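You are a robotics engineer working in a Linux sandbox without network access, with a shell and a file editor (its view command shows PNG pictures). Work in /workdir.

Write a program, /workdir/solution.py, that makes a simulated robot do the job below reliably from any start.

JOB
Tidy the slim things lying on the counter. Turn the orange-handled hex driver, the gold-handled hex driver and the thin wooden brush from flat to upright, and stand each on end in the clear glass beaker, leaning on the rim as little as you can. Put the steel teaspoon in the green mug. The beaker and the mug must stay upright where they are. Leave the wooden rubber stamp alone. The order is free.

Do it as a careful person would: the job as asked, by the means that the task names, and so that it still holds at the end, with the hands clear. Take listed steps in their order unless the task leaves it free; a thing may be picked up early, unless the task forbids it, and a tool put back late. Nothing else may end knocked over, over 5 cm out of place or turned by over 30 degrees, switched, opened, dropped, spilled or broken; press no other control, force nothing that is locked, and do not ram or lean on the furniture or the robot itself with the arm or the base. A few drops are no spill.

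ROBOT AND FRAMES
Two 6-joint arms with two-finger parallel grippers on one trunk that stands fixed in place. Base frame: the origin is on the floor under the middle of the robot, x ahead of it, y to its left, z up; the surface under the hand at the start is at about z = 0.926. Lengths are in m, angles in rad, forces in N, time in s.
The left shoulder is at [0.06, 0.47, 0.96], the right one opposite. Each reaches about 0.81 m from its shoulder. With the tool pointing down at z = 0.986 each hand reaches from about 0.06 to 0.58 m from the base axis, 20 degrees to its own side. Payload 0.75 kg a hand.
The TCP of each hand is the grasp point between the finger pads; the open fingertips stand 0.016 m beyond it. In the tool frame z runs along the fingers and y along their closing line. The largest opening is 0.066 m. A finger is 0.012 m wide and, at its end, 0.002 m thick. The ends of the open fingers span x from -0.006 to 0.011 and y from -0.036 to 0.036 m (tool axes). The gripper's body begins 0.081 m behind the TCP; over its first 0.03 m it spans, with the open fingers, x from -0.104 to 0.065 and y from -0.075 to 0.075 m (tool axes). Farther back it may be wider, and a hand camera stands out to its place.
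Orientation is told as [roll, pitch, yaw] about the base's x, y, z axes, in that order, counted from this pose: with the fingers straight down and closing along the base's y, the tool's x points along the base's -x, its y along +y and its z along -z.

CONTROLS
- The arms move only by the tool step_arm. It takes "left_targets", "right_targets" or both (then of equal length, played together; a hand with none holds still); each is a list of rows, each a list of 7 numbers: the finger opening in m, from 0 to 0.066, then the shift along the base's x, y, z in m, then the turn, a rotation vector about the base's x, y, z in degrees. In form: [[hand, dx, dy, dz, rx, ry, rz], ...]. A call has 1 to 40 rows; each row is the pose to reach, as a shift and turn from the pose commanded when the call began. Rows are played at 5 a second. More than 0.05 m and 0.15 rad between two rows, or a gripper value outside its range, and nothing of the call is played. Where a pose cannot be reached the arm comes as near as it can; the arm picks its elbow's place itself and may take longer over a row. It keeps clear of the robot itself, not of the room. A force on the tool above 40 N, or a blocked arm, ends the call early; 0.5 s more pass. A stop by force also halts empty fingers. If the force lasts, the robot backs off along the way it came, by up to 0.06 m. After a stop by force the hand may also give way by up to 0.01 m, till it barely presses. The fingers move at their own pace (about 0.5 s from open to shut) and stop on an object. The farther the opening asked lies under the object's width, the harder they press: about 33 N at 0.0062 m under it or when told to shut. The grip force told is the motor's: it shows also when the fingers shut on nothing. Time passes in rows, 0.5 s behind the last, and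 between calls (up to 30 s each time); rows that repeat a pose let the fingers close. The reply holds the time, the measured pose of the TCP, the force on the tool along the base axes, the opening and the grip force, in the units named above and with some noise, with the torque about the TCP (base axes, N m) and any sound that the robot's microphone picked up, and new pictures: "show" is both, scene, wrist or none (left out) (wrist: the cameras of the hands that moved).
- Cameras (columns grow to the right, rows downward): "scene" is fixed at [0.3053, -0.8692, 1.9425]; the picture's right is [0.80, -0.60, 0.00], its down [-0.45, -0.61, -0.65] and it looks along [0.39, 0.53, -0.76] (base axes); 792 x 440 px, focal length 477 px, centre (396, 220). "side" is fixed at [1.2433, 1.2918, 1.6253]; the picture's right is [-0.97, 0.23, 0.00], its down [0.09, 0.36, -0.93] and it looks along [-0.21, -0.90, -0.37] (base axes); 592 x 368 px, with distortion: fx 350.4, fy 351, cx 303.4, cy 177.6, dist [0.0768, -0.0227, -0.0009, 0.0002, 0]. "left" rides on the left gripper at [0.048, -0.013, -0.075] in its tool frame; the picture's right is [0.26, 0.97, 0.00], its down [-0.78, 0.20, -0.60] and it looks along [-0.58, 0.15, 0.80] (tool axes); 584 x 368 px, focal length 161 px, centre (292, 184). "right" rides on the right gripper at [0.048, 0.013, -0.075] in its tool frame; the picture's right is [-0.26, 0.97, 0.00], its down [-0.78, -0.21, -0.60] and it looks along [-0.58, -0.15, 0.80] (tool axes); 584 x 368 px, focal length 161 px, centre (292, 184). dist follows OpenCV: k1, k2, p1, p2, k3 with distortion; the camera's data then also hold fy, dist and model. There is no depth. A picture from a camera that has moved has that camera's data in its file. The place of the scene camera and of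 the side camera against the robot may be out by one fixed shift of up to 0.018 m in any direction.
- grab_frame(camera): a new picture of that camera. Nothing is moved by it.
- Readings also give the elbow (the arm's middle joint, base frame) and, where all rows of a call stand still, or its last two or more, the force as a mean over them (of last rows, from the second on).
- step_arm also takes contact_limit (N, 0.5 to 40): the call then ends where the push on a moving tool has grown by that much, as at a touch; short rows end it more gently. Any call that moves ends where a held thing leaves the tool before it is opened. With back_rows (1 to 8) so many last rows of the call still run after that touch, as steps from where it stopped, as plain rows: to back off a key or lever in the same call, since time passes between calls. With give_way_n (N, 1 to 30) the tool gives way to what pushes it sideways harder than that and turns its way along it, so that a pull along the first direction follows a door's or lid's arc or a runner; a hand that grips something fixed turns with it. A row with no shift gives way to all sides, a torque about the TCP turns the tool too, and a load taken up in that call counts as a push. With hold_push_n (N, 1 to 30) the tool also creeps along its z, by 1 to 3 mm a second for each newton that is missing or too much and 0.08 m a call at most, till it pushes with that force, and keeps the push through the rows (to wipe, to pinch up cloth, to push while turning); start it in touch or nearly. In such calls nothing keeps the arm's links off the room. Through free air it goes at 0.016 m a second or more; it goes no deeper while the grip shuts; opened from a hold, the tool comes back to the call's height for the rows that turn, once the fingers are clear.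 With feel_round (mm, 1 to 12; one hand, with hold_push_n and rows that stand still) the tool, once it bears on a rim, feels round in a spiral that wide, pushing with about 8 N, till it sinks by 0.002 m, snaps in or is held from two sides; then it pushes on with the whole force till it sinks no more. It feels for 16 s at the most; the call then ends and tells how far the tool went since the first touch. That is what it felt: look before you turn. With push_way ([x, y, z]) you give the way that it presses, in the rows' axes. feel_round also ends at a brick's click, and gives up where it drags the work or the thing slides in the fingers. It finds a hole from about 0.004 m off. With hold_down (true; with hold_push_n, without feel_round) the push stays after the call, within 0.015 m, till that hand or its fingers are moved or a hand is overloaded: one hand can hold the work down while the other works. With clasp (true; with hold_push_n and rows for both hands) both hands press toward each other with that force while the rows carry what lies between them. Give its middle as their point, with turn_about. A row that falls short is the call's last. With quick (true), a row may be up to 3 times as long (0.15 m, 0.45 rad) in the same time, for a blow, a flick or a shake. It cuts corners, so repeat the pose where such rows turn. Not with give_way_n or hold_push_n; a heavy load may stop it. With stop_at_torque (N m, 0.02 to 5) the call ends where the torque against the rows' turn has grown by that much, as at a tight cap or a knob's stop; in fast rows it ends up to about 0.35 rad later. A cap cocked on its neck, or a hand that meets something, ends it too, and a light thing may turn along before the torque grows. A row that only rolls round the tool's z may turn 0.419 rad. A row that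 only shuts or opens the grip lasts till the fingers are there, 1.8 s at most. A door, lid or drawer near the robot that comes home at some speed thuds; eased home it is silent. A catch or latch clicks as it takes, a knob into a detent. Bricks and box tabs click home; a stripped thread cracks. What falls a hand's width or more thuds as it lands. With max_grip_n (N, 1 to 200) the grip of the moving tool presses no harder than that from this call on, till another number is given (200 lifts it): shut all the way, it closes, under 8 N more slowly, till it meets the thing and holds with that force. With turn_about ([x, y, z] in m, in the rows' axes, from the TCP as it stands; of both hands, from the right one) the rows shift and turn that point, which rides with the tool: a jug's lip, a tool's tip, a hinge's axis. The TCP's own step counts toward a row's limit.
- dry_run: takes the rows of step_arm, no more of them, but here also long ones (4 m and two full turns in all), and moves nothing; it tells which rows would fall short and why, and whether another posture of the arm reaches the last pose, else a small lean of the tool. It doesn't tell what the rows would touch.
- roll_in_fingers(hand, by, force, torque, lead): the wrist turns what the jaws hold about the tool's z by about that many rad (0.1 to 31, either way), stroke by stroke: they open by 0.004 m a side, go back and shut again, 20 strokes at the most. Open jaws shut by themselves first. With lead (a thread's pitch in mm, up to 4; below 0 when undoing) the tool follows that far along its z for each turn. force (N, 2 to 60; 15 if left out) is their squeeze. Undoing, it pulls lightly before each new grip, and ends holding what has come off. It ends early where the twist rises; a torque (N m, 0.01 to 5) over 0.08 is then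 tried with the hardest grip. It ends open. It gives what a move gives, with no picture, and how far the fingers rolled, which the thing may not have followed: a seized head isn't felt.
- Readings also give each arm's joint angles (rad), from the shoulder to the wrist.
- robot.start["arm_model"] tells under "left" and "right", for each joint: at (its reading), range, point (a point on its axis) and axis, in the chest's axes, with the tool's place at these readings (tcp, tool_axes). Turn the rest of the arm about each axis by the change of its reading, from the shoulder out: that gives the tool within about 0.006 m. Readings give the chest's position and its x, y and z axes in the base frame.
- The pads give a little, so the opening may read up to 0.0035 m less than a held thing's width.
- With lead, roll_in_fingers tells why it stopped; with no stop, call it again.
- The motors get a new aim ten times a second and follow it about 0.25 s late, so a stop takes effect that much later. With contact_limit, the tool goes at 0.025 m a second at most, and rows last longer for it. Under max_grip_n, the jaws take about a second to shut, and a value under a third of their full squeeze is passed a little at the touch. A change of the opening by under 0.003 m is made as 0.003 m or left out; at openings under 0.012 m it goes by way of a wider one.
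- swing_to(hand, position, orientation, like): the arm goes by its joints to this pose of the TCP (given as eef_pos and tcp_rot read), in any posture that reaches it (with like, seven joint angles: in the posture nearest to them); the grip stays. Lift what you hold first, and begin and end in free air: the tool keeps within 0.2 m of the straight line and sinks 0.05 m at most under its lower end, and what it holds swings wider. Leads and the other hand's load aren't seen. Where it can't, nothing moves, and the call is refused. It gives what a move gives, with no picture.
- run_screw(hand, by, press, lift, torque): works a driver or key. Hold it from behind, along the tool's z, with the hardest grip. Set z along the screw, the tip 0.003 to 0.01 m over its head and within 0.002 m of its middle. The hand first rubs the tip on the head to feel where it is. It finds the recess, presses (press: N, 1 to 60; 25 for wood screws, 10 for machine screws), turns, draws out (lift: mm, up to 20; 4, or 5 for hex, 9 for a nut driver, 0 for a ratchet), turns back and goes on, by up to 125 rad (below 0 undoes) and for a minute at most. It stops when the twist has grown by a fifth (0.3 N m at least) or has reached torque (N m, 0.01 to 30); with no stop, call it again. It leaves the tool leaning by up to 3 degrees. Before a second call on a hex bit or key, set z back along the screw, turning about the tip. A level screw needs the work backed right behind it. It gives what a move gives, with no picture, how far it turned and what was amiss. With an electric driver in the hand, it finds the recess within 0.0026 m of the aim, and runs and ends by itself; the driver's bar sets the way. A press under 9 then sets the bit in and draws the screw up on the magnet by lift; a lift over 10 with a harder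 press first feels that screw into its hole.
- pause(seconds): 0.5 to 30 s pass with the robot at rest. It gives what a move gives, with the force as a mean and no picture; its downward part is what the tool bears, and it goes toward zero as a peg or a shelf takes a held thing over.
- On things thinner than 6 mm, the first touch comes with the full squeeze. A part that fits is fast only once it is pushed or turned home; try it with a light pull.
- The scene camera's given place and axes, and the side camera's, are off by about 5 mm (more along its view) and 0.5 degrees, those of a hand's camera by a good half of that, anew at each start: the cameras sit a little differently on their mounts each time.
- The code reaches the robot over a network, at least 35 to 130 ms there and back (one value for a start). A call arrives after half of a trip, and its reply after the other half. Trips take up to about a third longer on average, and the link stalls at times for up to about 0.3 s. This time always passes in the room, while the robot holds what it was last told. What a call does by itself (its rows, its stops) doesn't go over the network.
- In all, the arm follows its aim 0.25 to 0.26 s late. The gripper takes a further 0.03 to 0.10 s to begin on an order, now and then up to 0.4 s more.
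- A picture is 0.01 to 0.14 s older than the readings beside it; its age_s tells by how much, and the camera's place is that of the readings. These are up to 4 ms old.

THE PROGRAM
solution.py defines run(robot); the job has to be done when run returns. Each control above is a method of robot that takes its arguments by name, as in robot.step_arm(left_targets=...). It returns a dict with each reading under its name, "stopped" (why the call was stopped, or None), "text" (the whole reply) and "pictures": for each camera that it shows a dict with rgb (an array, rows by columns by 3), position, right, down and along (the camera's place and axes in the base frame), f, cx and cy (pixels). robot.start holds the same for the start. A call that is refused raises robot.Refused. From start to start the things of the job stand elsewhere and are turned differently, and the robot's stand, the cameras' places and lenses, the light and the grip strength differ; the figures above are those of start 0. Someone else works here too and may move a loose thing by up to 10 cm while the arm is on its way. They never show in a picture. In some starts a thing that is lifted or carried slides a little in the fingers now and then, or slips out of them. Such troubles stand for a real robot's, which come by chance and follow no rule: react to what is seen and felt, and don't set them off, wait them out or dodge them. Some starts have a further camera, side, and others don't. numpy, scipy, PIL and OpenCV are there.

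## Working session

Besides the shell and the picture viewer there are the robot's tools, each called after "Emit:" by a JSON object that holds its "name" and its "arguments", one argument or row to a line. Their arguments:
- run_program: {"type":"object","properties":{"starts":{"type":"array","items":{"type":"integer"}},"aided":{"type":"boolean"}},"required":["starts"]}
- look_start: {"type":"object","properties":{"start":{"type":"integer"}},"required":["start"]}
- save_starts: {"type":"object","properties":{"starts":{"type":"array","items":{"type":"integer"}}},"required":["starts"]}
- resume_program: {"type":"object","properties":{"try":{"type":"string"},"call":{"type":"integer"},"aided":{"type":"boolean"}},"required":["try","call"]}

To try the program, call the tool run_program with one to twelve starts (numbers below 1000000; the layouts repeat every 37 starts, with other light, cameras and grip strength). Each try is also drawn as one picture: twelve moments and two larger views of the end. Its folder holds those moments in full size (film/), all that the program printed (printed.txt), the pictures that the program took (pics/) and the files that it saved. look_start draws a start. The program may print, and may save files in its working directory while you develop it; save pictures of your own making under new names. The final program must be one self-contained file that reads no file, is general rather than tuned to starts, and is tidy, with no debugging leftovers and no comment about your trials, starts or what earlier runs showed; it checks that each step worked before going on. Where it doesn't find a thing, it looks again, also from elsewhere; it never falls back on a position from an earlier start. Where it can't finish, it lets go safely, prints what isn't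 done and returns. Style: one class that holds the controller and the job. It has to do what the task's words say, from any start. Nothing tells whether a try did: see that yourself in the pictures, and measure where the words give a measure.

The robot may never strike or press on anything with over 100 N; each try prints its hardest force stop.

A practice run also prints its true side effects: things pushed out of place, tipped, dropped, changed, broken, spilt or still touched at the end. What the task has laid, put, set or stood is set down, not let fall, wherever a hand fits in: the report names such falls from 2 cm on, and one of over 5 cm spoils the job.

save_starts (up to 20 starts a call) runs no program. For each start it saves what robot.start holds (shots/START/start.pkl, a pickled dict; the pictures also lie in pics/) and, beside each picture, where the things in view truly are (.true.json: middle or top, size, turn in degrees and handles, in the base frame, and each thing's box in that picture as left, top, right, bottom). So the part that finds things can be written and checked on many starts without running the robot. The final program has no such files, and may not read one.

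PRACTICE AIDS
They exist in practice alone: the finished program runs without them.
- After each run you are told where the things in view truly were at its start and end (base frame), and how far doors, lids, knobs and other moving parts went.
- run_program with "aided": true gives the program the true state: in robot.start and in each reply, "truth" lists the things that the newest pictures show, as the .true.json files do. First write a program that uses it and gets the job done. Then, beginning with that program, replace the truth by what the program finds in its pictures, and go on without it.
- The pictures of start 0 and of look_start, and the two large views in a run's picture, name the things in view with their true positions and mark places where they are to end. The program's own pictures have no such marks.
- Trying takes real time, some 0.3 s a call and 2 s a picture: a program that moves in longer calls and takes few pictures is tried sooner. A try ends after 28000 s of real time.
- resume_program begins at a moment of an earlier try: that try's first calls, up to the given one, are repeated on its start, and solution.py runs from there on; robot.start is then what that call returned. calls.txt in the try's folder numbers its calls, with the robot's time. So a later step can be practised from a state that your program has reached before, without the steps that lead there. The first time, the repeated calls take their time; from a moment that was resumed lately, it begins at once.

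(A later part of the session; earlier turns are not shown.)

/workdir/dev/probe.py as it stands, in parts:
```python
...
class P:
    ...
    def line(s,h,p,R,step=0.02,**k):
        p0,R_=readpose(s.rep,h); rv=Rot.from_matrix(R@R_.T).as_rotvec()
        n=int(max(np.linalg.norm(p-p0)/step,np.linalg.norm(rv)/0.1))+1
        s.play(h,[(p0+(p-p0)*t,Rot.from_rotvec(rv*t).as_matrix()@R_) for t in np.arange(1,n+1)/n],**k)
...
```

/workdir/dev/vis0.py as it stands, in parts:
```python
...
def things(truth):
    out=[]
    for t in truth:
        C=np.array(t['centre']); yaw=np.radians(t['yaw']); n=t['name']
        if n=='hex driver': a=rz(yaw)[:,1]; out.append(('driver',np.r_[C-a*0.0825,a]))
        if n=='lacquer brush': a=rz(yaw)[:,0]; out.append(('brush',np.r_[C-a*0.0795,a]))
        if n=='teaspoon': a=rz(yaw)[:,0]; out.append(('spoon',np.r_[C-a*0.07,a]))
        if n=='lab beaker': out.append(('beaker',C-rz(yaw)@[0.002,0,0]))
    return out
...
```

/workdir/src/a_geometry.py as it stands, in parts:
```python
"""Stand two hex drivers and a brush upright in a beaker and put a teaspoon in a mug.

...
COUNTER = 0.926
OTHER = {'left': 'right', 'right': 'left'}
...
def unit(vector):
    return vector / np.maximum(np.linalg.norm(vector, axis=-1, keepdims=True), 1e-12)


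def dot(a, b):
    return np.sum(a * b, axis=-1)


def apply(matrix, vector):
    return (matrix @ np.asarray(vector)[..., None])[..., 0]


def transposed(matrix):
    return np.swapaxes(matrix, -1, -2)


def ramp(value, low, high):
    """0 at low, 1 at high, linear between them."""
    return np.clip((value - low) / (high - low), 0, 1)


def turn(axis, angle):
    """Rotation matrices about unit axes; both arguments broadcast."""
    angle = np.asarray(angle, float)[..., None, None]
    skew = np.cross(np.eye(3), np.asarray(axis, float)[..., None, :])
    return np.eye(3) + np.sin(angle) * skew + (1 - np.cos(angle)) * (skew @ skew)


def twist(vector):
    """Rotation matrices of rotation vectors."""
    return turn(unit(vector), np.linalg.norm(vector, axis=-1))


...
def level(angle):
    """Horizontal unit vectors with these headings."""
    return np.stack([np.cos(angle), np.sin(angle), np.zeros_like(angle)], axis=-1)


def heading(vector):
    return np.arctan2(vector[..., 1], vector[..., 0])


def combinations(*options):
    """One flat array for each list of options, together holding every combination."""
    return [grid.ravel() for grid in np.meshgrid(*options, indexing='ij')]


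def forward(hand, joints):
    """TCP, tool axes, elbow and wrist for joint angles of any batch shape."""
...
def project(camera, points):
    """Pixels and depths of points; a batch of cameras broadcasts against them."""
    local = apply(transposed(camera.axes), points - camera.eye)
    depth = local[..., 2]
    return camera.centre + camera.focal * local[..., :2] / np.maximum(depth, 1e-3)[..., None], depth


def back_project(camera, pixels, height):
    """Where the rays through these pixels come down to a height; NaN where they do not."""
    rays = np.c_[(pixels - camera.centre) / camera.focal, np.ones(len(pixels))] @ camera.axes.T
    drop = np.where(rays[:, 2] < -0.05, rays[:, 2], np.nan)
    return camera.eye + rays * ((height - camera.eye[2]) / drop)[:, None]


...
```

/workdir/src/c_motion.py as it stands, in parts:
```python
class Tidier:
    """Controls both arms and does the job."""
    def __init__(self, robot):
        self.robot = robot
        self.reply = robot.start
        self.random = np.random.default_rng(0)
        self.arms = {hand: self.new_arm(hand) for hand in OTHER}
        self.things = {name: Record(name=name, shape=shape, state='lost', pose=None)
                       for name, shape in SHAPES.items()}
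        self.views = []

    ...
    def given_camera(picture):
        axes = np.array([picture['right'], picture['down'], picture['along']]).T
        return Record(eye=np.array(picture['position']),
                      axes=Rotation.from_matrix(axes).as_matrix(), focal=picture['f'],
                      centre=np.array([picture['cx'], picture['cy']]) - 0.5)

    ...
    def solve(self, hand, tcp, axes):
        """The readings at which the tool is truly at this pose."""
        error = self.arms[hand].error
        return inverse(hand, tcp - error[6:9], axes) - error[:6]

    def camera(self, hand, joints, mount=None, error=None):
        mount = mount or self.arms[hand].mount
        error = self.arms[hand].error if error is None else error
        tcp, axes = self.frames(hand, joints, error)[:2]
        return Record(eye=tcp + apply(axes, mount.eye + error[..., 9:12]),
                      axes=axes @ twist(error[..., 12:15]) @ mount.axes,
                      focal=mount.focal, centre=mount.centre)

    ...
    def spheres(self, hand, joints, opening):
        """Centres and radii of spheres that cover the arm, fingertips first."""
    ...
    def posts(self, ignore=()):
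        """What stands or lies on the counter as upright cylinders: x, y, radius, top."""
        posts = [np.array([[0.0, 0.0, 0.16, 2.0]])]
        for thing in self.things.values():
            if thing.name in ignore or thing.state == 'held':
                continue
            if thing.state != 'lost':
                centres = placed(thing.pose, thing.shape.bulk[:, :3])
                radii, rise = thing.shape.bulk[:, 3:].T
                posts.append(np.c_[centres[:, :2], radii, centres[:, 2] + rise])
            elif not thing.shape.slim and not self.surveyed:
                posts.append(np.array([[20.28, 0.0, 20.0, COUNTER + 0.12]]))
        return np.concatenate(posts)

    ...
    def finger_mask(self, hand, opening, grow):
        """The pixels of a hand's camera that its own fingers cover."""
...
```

View /workdir/dev/a.png

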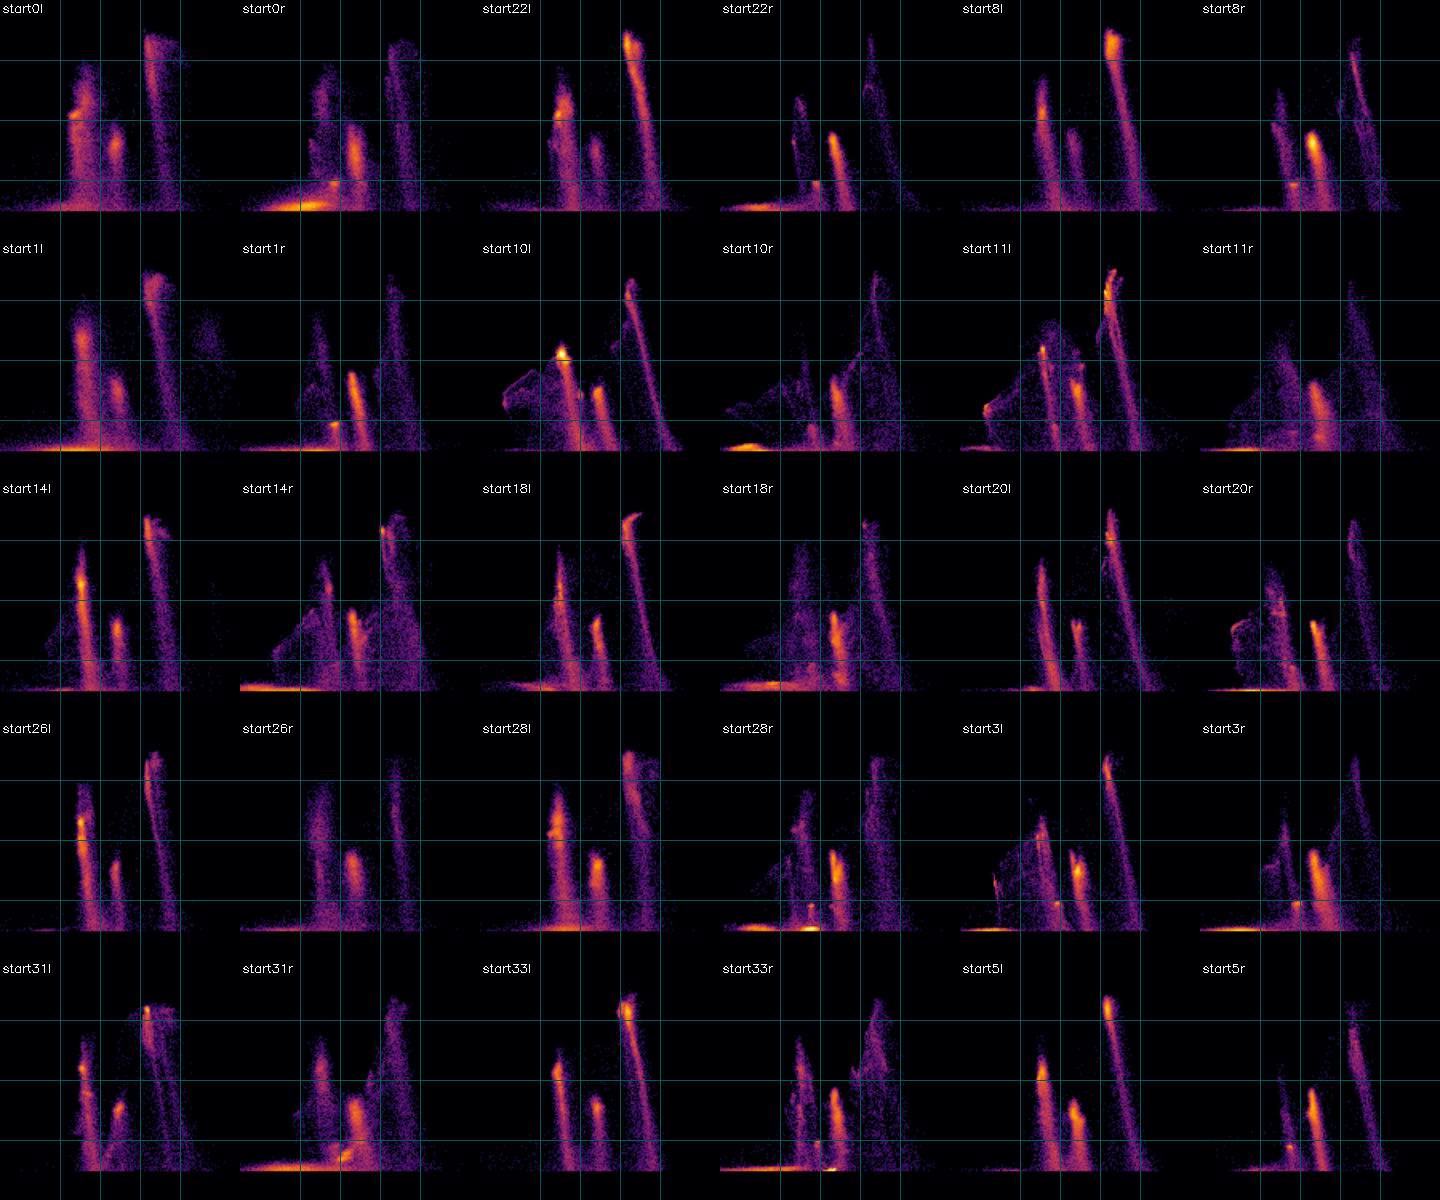

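```bash
cd /workdir/src && rm b_tmp.py && cat > b_vision.py <<'E'
def frame(origin, axes):
    """Homogeneous poses from origins and axes."""
    pose = np.zeros(np.broadcast_shapes(origin.shape[:-1], axes.shape[:-2]) + (4, 4))
    pose[..., :3, :3], pose[..., :3, 3], pose[..., 3, 3] = axes, origin, 1
    return pose


def placed(pose, points):
    """A thing's own points in the frame that its pose is given in."""
    return points @ transposed(pose[..., :3, :3]) + pose[..., None, :3, 3]


def nudged(pose, change, pivot):
    """A pose shifted along and turned about its own axes, at a pivot on its x axis."""
    axes = twist(change[..., 3:])
    return pose @ frame(change[..., :3] + pivot * (X - axes[..., 0]), axes)


def resting(shape, place):
    """The pose of a thing that rests on the counter at x, y and a heading."""
    height = np.full(place.shape[:-1] + (1,), COUNTER + shape.height)
    return frame(np.concatenate([place[..., :2], height], axis=-1), turn(Z, place[..., 2]))


# What the things look like. A slim thing's origin is the end it will stand on, its x runs along it.
# Bars are stripes of one colour: point, direction, half sizes, colour, contrast.
# Ends are where such a stripe stops: point, outward direction, radius, colour, contrast.
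# Spots are points that have a colour, or with a negative weight lack it: point, colour, weight.
# Bulk is for keeping clear (x, y, z, radius, rise) and cover for what it hides (x, y, z, radius).
ORANGE, GOLD, WOOD, GREEN, WARM, DARK, STEEL = range(7)


def bars(first, last, count, radius, colour, contrast, direction=X, thickness=None):
    sizes = (radius, radius, radius if thickness is None else thickness)
    return [[*(along * direction), *direction, *sizes, colour, contrast]
            for along in np.linspace(first, last, count)]


def beads(first, last, radius):
    count = int((last - first) / 0.011)
    return [[along, 0, 0, radius, radius]
            for along in np.linspace(first + radius, last - radius, count)]


def shape(**parts):
    tables = {'bars': 11, 'ends': 9, 'spots': 5, 'bulk': 5}
    parts.update({name: np.reshape(parts.get(name, []), (-1, width))
                  for name, width in tables.items()})
    parts['cover'] = np.reshape(parts.get('cover', parts['bulk'][:, :4]), (-1, 4))
    return Record(**{'length': 0.0, 'height': 0.0, **parts})


def driver_shape(colour):
    return shape(
        length=0.165, height=0.008, seed=(colour, 0.041 * X),
        bars=bars(0.008, 0.074, 7, 0.0088, colour, 0.7) + bars(0.096, 0.158, 5, 0.0017, WARM, 0.25),
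        ends=[[0, 0, 0, *-X, 0.0085, colour, 0.7], [0.165, 0, 0, *X, 0.001, WARM, 0.2]],
        spots=[[-0.014, 0, 0, colour, -1.0]],
        bulk=beads(0, 0.082, 0.0095) + beads(0.082, 0.165, 0.003))


RIM_RADIUS, RIM_HEIGHT = 0.0345, 0.094
RING = level(np.linspace(0, 2 * np.pi, 20, endpoint=False))
SHAPES = {
    'orange driver': driver_shape(ORANGE),
    'gold driver': driver_shape(GOLD),
    'brush': shape(
        length=0.159, height=0.0055, seed=(WOOD, 0.055 * X),
        bars=bars(0.007, 0.103, 8, 0.0055, WOOD, 0.6) + bars(0.142, 0.152, 2, 0.006, WARM, 0.12),
        ends=[[0, 0, 0, *-X, 0.005, WOOD, 0.6], [0.110, 0, 0, *X, 0.0, WOOD, 0.6]],
        spots=[[-0.011, 0, 0, WOOD, -1.0], [0.122, 0, 0, WOOD, -2.0]],
        bulk=beads(0, 0.159, 0.007)),
    'spoon': shape(
        length=0.14, height=0.007, seed=(STEEL, 0.022 * X),
        bars=(bars(0.012, 0.03, 4, 0.0135, STEEL, 0.45, thickness=0.004)
              + bars(0.055, 0.085, 3, 0.0025, STEEL, 0.45, thickness=0.0015)
              + bars(0.1, 0.132, 4, 0.004, STEEL, 0.5, thickness=0.0015)),
        ends=[[0, 0, 0, *-X, 0.0, STEEL, 0.45], [0.14, 0, 0, *X, 0.0, STEEL, 0.45]],
        spots=[[-0.01, 0, 0, STEEL, -1.0], [0.149, 0, 0, STEEL, -1.0]],
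        bulk=beads(0, 0.055, 0.015) + beads(0.05, 0.14, 0.006)),
    'beaker': shape(
        seed=(None, RIM_RADIUS * X + RIM_HEIGHT * Z),
        bars=[[*(RIM_RADIUS * out + RIM_HEIGHT * Z), *np.cross(Z, out), *[0.0008] * 3, DARK, 0.15]
              for out in RING],
        bulk=[[0, 0, 0, 0.038, 0.095]], cover=[]),
    'mug': shape(
        seed=(GREEN, 0.02 * Z),
        bars=bars(0.008, 0.04, 5, 0.039, GREEN, 0.7, Z),
        ends=[[0, 0, 0.002, *-Z, 0.038, GREEN, 0.7]],
        spots=[[x, 0, z, GREEN, 0.4] for x, z in
               ((0.055, 0.08), (0.068, 0.073), (0.072, 0.058), (0.064, 0.04), (0.052, 0.028))],
        bulk=[[0, 0, 0, 0.04, 0.095], [0.048, 0, 0, 0.01, 0.088], [0.066, 0, 0, 0.012, 0.085]],
        cover=[[0, 0, 0.025, 0.048], [0, 0, 0.07, 0.048], [0.06, 0, 0.055, 0.025]]),
    'stamp': shape(
        seed=(WOOD, 0.01 * Z),
        spots=([[0, 0, z, WOOD, 1.0] for z in (0.025, 0.04, 0.055, 0.068)]
               + [[x, y, 0.012, WOOD, 0.6] for x in (-0.022, 0.022) for y in (-0.008, 0.008)]
               + [[*(0.05 * out + 0.01 * Z), WOOD, -0.3] for out in RING[::4]]),
        bulk=[[0, 0, 0, 0.038, 0.03], [0, 0, 0, 0.02, 0.08]],
        cover=[[0, 0, 0.012, 0.036], [0, 0, 0.055, 0.025]]),
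}


def colour_maps(rgb, counter):
    """How far each pixel has each colour, with the counter's pixels taken as grey."""
    image = cv2.GaussianBlur(rgb.astype(np.float32), (0, 0), 0.6)
    pixels = image[counter]
    brightness = pixels.sum(axis=1)
    low, high = np.percentile(brightness, [55, 88])
    grey = np.median(pixels[(brightness >= low) & (brightness <= high)], axis=0)
    red, green, blue = np.moveaxis(image / np.maximum(grey, 1), -1, 0)
    warm = (red - blue) / (red + blue + 0.1)
    hue = (red - green) / np.maximum(red - blue, 0.03) + 0.15 * warm
    cool = np.maximum(red, blue)
    greenness = (green - cool) / (green + cool + 0.1)
    light = (red + green + blue) / 3
    coloured = np.maximum(ramp(warm, 0.15, 0.3), ramp(greenness, 0.08, 0.16))
    return np.stack([
        ramp(warm, 0.15, 0.7) * ramp(hue, 0.6, 0.68),
        ramp(warm, 0.1, 0.42) * ramp(hue, 0.5, 0.45) * ramp(hue, 0.18, 0.28),
        ramp(warm, 0.07, 0.34) * ramp(hue, 0.43, 0.49) * ramp(hue, 0.69, 0.61),
        ramp(greenness, 0.03, 0.2),
        np.clip(warm, 0, 0.6),
        -np.log(light + 0.1),
        ramp(light, 0.9, 0.3) * (1 - coloured)]).astype(np.float32)


def sample(view, colour, points):
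    """A view's colour maps at points in its camera's frame; NaN where it does not see."""
    depth = np.maximum(points[..., 2], 1e-3)
    height, width = view.maps.shape[1:]
    column = np.clip(view.camera.centre[0] + view.camera.focal * points[..., 0] / depth, 0, width - 1.01)
    row = np.clip(view.camera.centre[1] + view.camera.focal * points[..., 1] / depth, 0, height - 1.01)
    left, top = column.astype(np.int32), row.astype(np.int32)
    right, below = column - left, row - top
    index = (colour.astype(np.int32) * height + top) * width + left
    upper, lower = (view.maps.take(start) * (1 - right) + view.maps.take(start + 1) * right
                    for start in (index, index + width))
    return np.where(depth > 0.02, upper * (1 - below) + lower * below, np.nan)


def in_camera(view, poses):
    """Poses in a view's camera frame, and the camera's place in the frames of the poses."""
    relative = np.linalg.inv(frame(view.camera.eye, view.camera.axes)) @ poses
    eye = -apply(transposed(relative[..., :3, :3]), relative[..., :3, 3])
    return relative.astype(np.float32), eye[..., None, :].astype(np.float32)


def pixel_size(view, points, across):
    """The step along a direction that moves a point, in the camera's frame, by one pixel."""
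    depth = np.maximum(points[..., 2], 0.02)
    drift = across[..., :2] - points[..., :2] * (across[..., 2] / depth)[..., None]
    return depth / (view.camera.focal * np.maximum(np.hypot(drift[..., 0], drift[..., 1]), 0.1))


def likeness(views, shape, poses):
    """How well a shape shows at these poses where it can be seen, and how much of it can."""
    bar, spot = shape.bars.astype(np.float32), shape.spots.astype(np.float32)
    total = seen = 0
    for view in views:
        relative, eye = in_camera(view, poses)
        across = unit(np.cross(bar[:, 3:6], bar[:, :3] - eye))
        half = np.linalg.norm(across * bar[:, 6:9], axis=-1)
        points, across = placed(relative, bar[:, :3]), across @ transposed(relative[..., :3, :3])
        pixel = pixel_size(view, points, across)
        inner, outer = np.maximum(0.55 * half, 0.8 * pixel), 1.15 * half + 2.6 * pixel
        left, right, *inside = (sample(view, bar[:, 9], points + offset[..., None] * across)
                                for offset in (-outer, outer, -inner, 0 * inner, inner))
        stripe = (np.max(inside, axis=0) + np.mean(inside, axis=0)) / 2 - np.fmax(left, right)
        stripe = np.clip(stripe / (bar[:, 10] * np.clip(half / pixel, 0.6, 1)), 0, 1)
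        marked = sample(view, spot[:, 3], placed(relative, spot[:, :3]))
        total = total + np.nansum(stripe, axis=-1) + np.nansum(marked * spot[:, 4], axis=-1)
        seen = seen + np.isfinite(stripe).sum(axis=-1) + np.isfinite(marked) @ spot[:, 4].clip(0)
    whole = len(bar) + spot[:, 4].clip(0).sum()
    return total / (seen + 0.2 * (whole - seen).clip(0)), seen / whole


def trace(view, shape, pose, reach):
    """Find a shape's bars and ends within some pixels of where a pose puts them.

    Each mark is a point of the shape, the pixel found, the direction searched and its doubt.
    """
    relative, eye = in_camera(view, pose)
    bar, end = shape.bars, shape.ends
    sight, outward = unit(end[:, :3] - eye), end[:, 3:6]
    facing = dot(sight, outward)[:, None]
    edges = end[:, :3] - end[:, 6:7] * np.sign(facing) * unit(sight - facing * outward)
    local = np.r_[bar[:, :3], edges]
    across = np.r_[unit(np.cross(bar[:, 3:6], bar[:, :3] - eye)), unit(outward - facing * sight)]
    half = np.r_[np.linalg.norm(across[:len(bar)] * bar[:, 6:9], axis=-1), np.zeros(len(end))]
    colour, contrast = np.r_[bar[:, 9:], end[:, 7:]].T
    points, across = placed(relative, local), across @ relative[:3, :3].T
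    pixel = pixel_size(view, points, across)
    half = np.where(half > 0, np.maximum(half / pixel, 0.7), 0)
    blur = np.maximum(0.9, 0.18 * half)
    steps = np.linspace(-1, 1, 91) * (half + reach + 2.5 * blur)[:, None]
    profile = sample(view, colour[:, None],
                     points[:, None] + (steps * pixel[:, None])[..., None] * across[:, None])
    shifts = np.linspace(-reach, reach, 61)
    slopes = []
    for side in (1, -1):
        lag = (steps[:, None] - shifts[:, None] - side * half[:, None, None]) / blur[:, None, None]
        kernel = -side * lag * np.exp(-lag ** 2 / 2)
        kernel -= kernel.mean(axis=-1, keepdims=True)
        slopes.append(2 * apply(kernel, profile) / np.abs(kernel).sum(axis=-1))
    response = np.where(half[:, None] > 0, (slopes[0] + slopes[1]) / 2, slopes[0])
    peak = np.argmax(np.nan_to_num(response), axis=1)
    rows = np.arange(len(peak))
    weaker = np.where(half > 0, np.minimum(*slopes)[rows, peak], response[rows, peak])
    good = (weaker > 0.25 * contrast) & (peak > 0) & (peak < len(shifts) - 1)
    own = Record(eye=np.zeros(3), axes=np.eye(3), focal=view.camera.focal, centre=view.camera.centre)
    found = project(own, points + (shifts[peak] * pixel)[:, None] * across)[0]
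    direction = unit(project(own, points + pixel[:, None] * across)[0] - project(own, points)[0])
    doubt = np.hypot(0.35, np.where(half > 0, 0.0003 / pixel + 0.03 * half, 0.0008 / pixel))
    return np.c_[local, found, direction, doubt][good]


def misfit(camera, points, marks):
    """How far points project from their marks, in units of the marks' doubt."""
    return dot(project(camera, points)[0] - marks[:, 3:5], marks[:, 5:7]) / marks[:, 7]


def trust(residual):
    return 1 / (1 + (residual / 2) ** 2)


def fit(views, shape, pose, spread, pivot):
    """The pose near this one that best fits the marks traced in the views, and the marks."""
    change = np.zeros(6)
    for reach in (4, 2.5, 2):
        marks = [trace(view, shape, nudged(pose, change * spread, pivot), reach) for view in views]
        for _ in range(4):
            trials = nudged(pose, (change + 1e-3 * np.eye(7, 6, -1)) * spread, pivot)
            residual = np.concatenate([misfit(view.camera, placed(trials, found[:, :3]), found)
                                       for view, found in zip(views, marks)], axis=1)
            slope = (residual[1:] - residual[0]) / 1e-3
            weighted = slope * trust(residual[0] * 2 / reach)
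            change -= np.linalg.solve(weighted @ slope.T + np.eye(6), weighted @ residual[0] + change)
    return nudged(pose, change * spread, pivot), marks


def climb(views, shape, poses, spread, pivot, random):
    """The best pose that a random search finds from these, its likeness and its share seen."""
    for scale in (1, 0.6, 0.35, 0.2, 0):
        like, seen = likeness(views, shape, poses)
        order = np.argsort(-like * np.minimum(seen, 1) ** 0.5)[:int(4 + 30 * scale)]
        if scale:
            changes = random.normal(0, scale, (len(order), 500 // len(order), 6)) * spread
            changes[:, 0] = 0
            poses = nudged(poses[order, None], changes, pivot).reshape(-1, 4, 4)
    return poses[order[0]], like[order[0]], seen[order[0]]


def candidates(view, shape, centre, radius):
    """Poses on the counter that the coloured pixels of a view suggest within a circle."""
    colour, anchor = shape.seed
    if colour is None:
        dark = np.nan_to_num(view.maps[DARK], nan=2.0)
        strength = 4 * cv2.morphologyEx(dark, cv2.MORPH_TOPHAT, np.ones((7, 7), np.uint8))
        strength *= (view.maps[WARM] < 0.15) & (view.maps[GREEN] < 0.3)
    else:
        strength = np.nan_to_num(view.maps[colour])
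    rows, columns = np.nonzero((strength > 0.5) & view.near_plain)
    points = back_project(view.camera, np.c_[columns, rows], COUNTER + shape.height + anchor[2])
    points = points[(np.linalg.norm(points[:, :2] - centre[:2], axis=1) < radius + 0.06)
                    & (np.linalg.norm(points - view.camera.eye, axis=1) < 0.75)]
    cell = 0.005
    while len(cells := np.unique(np.floor(points[:, :2] / cell), axis=0, return_index=True)[1]) > 250:
        cell *= 1.2
    index, angle = combinations(cells, np.linspace(0, 2 * np.pi, 60 if anchor[0] else 16, endpoint=False))
    return resting(shape, np.c_[(points[index] - anchor[0] * level(angle))[:, :2], angle])
E
cat > d_look.py <<'E'

    # Seeing

    def snapshot(self, hand):
        """Take a picture with a hand's camera and work out its colour maps."""
        picture = self.robot.grab_frame(camera=hand)['pictures'][hand]
        joints = self.joints(hand)
        tcp, axes = forward(hand, joints)[:2]
        given = self.given_camera(picture)
        mount = Record(eye=axes.T @ (given.eye - tcp), axes=axes.T @ given.axes,
                       focal=given.focal, centre=given.centre)
        view = Record(hand=hand, joints=joints, mount=mount, camera=self.camera(hand, joints, mount))
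        hidden = self.finger_mask(hand, self.width(hand), 5)
        hidden[[0, -1]] = hidden[:, [0, -1]] = True
        hidden |= self.outline(view, *self.spheres(OTHER[hand], self.joints(OTHER[hand]),
                                                   self.width(OTHER[hand])))
        pixels = np.argwhere(~hidden)[::7]
        ground = back_project(view.camera, pixels[:, ::-1], COUNTER)
        work = np.linalg.norm((ground[:, :2] - self.middle[:2]) * [1.5, 1], axis=1)
        nearest = np.argsort(np.nan_to_num(work, nan=9))[:max((work < 0.4).sum(), 800)]
        view.maps = colour_maps(picture['rgb'], tuple(pixels[nearest].T))
        plain = (view.maps[WARM] < 0.08) & (view.maps[STEEL] < 0.6) & ~hidden
        share = [cv2.blur(mask.astype(np.float32), (61, 61)) for mask in (plain, ~hidden)]
        view.near_plain = share[0] > 0.35 * share[1]
        view.maps[:, hidden] = np.nan
        return view

    @staticmethod
    def outline(view, centres, radii):
        """The pixels of a view that these spheres cover."""
        mask = np.zeros(np.rint(2 * view.camera.centre[::-1] + 1).astype(int), np.uint8)
        for centre, radius in zip(centres, radii):
            sight = unit(centre - view.camera.eye)
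            side = unit(np.cross(sight, view.camera.axes[:, 1]))
            pixels, depth = project(view.camera, centre + radius * (
                RING[:, :1] * side + RING[:, 1:2] * np.cross(sight, side)))
            if depth.min() > 0.01:
                cv2.fillConvexPoly(mask, cv2.convexHull(pixels.astype(np.int32)), 1)
        return mask > 0
E
cat > ../dev/build.sh <<'E'
cd /workdir/src; (cat a_geometry.py; echo; echo; cat b_vision.py; echo; echo; cat c_motion.py; cat d_*.py e_*.py f_*.py 2>/dev/null) > /workdir/dev/core.py
E
sed -i 's/elif not thing.shape.slim and not self.surveyed:/elif not thing.shape.length and not self.surveyed:/; s/        self.views = \[\]/        self.surveyed = False\n        self.middle = np.array([0.55, -0.05, COUNTER])/' c_motion.py
sh ../dev/build.sh
cat > ../dev/off.py <<'E'
import sys,pickle,glob,time; sys.path.insert(0,'/workdir/dev')
from core import *
class Fake:
    def __init__(s,D): s.start=D['start']; s.cur=None
    def grab_frame(s,camera): return dict(pictures={camera:s.cur['pic']})
def load(f):
    D=pickle.load(open(f,'rb')); r=Fake(D); s=Tidier(r); V=[]
    for l in D['log']:
        r.cur=l; s.reply=l['reply']; v=s.snapshot(l['hand']); v.rgb=l['pic']['rgb']; v.tag=l['tag']; v.width=s.width(l['hand']); V.append(v)
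    return s,V,truths(D['truth'])
def truths(T):
    out={}
    for t in T:
        C=np.array(t['centre']); y=np.radians(t['yaw']); n=t['name']
        if n=='hex driver': out['d%d'%sum(k[0]=='d' for k in out)]=np.r_[(C-0.0825*level(y+np.pi/2))[:2],y+np.pi/2]
        if n=='lacquer brush': out['brush']=np.r_[(C-0.0795*level(y))[:2],y]
        if n=='teaspoon': out['spoon']=np.r_[(C+0.07*level(y))[:2],y+np.pi]
        if n=='lab beaker': out['beaker']=np.r_[(C-0.002*level(y))[:2],y]
        if n=='mug': out['mug']=np.r_[(C-0.019*level(y))[:2],y]
        if 'stamp' in n: out['stamp']=np.r_[C[:2],y]
    return out
def err(name,pose,T):
    p=np.r_[pose[:2,3],heading(pose[:3,0])]; ks=[k for k in T if k==name or ('driver' in name and k[0]=='d')]
    if not ks: return np.full(3,np.nan)
    e=min((p-T[k] for k in ks),key=lambda e:np.hypot(*e[:2])); e[2]=(e[2]+np.pi)%(2*np.pi)-np.pi
    if name=='beaker': e[2]=0
    if name=='stamp': e[2]=(e[2]+np.pi/2)%np.pi-np.pi/2
    return e*[1000,1000,57.3]
def draw(v,items,marks=(),scale=2):
    im=cv2.resize((255*(v.rgb[...,::-1]/255.)**0.75).astype(np.uint8),None,fx=scale,fy=scale,interpolation=cv2.INTER_CUBIC)
    P=lambda u:tuple(np.int32((u+0.5)*scale*16))
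    for name,pose,txt in items:
        sh=SHAPES[name]; pts=np.r_[sh.bars[:,:3],sh.spots[sh.spots[:,4]>0,:3],sh.ends[:,:3]]; u,d=project(v.camera,placed(pose,pts))
        for p in u[d>0.02]: cv2.circle(im,P(p),20,(255,0,0),-1,cv2.LINE_AA,4)
        if d[0]>0.02 and txt: cv2.putText(im,txt,tuple(np.int32(np.clip(u[0]*scale,0,2000))+[5,12]),0,0.45,(0,255,255),1)
    for m in marks:
        for r in m:
            t=np.array([-r[6],r[5]])*1.5; cv2.line(im,P(r[3:5]-t),P(r[3:5]+t),(0,255,0),1,cv2.LINE_AA,4)
    return im
def sheet(ims,out,cols=3):
    while len(ims)%cols: ims.append(np.zeros_like(ims[0]))
    cv2.imwrite(out,np.vstack([np.hstack(ims[i:i+cols]) for i in range(0,len(ims),cols)]))
E
cat > ../dev/t1.py <<'E'
from off import *
SP=np.array([0.004,0.004,0,0,0,0.05])
res={n:[] for n in SHAPES}
for f in sorted(glob.glob('runs/01[12]_*/log.pkl'))[:int(sys.argv[1])]:
    t=time.time(); s,V,T=load(f); t1=time.time()
    for i,v in enumerate(V):
        for n,sh in SHAPES.items():
            c=candidates(v,sh,s.middle,0.8)
            if not len(c): continue
            p,l,se=climb([v],sh,c,SP,sh.length/2,s.random); e=err(n,p,T)
            res[n].append((l,se,np.hypot(*e[:2]),abs(e[2]),f[9:-8],i))
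    print(f,round(t1-t,1),round(time.time()-t1,1),flush=True)
pickle.dump(res,open('/tmp/res.pkl','wb'))
for n,r in res.items():
    a=np.array([x[:4] for x in r]); ok=(a[:,2]<70)&((a[:,3]<25)|(n in('mug','stamp'))); q=a[:,0]*a[:,1]**.5
    print(n,'good',np.histogram(q[ok],np.linspace(0,1.001,11))[0],'bad',np.histogram(q[~ok],np.linspace(0,1.001,11))[0],[(x[4],x[5],int(x[2]) if x[2]==x[2] else -1) for x,o,k in zip(r,ok,q) if not o and k>0.7][:6])
E
cd /workdir; python3 dev/t1.py 6
```

```text
runs/011_start0/log.pkl 0.5 5.1
runs/011_start22/log.pkl 0.5 4.7
runs/011_start8/log.pkl 0.5 5.5
runs/012_start1/log.pkl 0.4 5.3
runs/012_start10/log.pkl 0.4 5.4
runs/012_start11/log.pkl 0.4 5.7
orange driver good [ 0  0  0  3  1  3  8 11 15 26] bad [0 0 0 0 0 4 2 1 1 0] [('start22', 15, 53), ('start11', 10, 89)]
gold driver good [ 0  2  0  0  0  3  3 15 13 23] bad [0 1 1 2 1 2 7 2 1 0] [('start0', 4, 66), ('start22', 8, 103), ('start22', 15, 84)]
brush good [ 0  0  0  0  0  0  1  1  5 45] bad [0 0 3 5 7 7 3 9 6 3] [('start0', 0, 853), ('start0', 8, 276), ('start0', 9, 491), ('start0', 10, 492), ('start0', 12, 797), ('start22', 6, 72)]
spoon good [ 0  0  0  0  0  0  0  1  2 15] bad [ 0  0  0  0  0  2  7 16 12 41] [('start0', 0, 96), ('start0', 1, 1075), ('start0', 3, 523), ('start0', 6, 86), ('start0', 8, 283), ('start0', 9, 984)]
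beaker good [ 0  0  0  0  2 11 12 15 12 10] bad [ 0  0  2  7 10  8  1  4  2  0] [('start0', 8, 655), ('start8', 15, 330), ('start1', 9, 217), ('start1', 10, 219), ('start1', 13, 80), ('start1', 15, 74)]
mug good [ 2  0  1  0  4  1  2  4  4 49] bad [1 0 2 0 0 1 0 0 0 6] [('start0', 1, 82), ('start0', 8, 147), ('start22', 5, 95), ('start22', 9, 72), ('start11', 1, 79), ('start11', 8, 85)]
stamp good [ 0  0  0  0  0  1  3  6  5 34] bad [0 4 5 8 9 5 6 2 4 3] [('start0', 5, 279), ('start22', 9, 75), ('start22', 10, 72), ('start8', 0, 408), ('start8', 2, 406), ('start8', 5, 404)]
```

```bash
cd /workdir; cat > dev/t2.py <<'E'
from off import *
SP=np.array([0.004,0.004,0,0,0,0.05])
s,V,T=load(glob.glob(f'runs/01[12]_start{sys.argv[1]}/log.pkl')[0]); ims=[]
for i in map(int,sys.argv[2:]):
    v=V[i]; it=[]; M=[]
    for n,sh in SHAPES.items():
        c=candidates(v,sh,s.middle,0.8)
        if not len(c): continue
        p,l,se=climb([v],sh,c,SP,sh.length/2,s.random)
        if l*se**.5>0.55:
            it.append((n,p,f'{n[:3]} {l:.2f} {se:.1f}'))
            if len(sh.bars): M+=fit([v],sh,p,np.array([.01,.01,.005,0,0,.2]),sh.length/2)[1]
    ims.append(draw(v,it,M,1.5))
sheet(ims,'dev/a.png',2)
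E
python3 dev/t2.py 0 0 1 3 6 8 9
```

```text
(no output)
```

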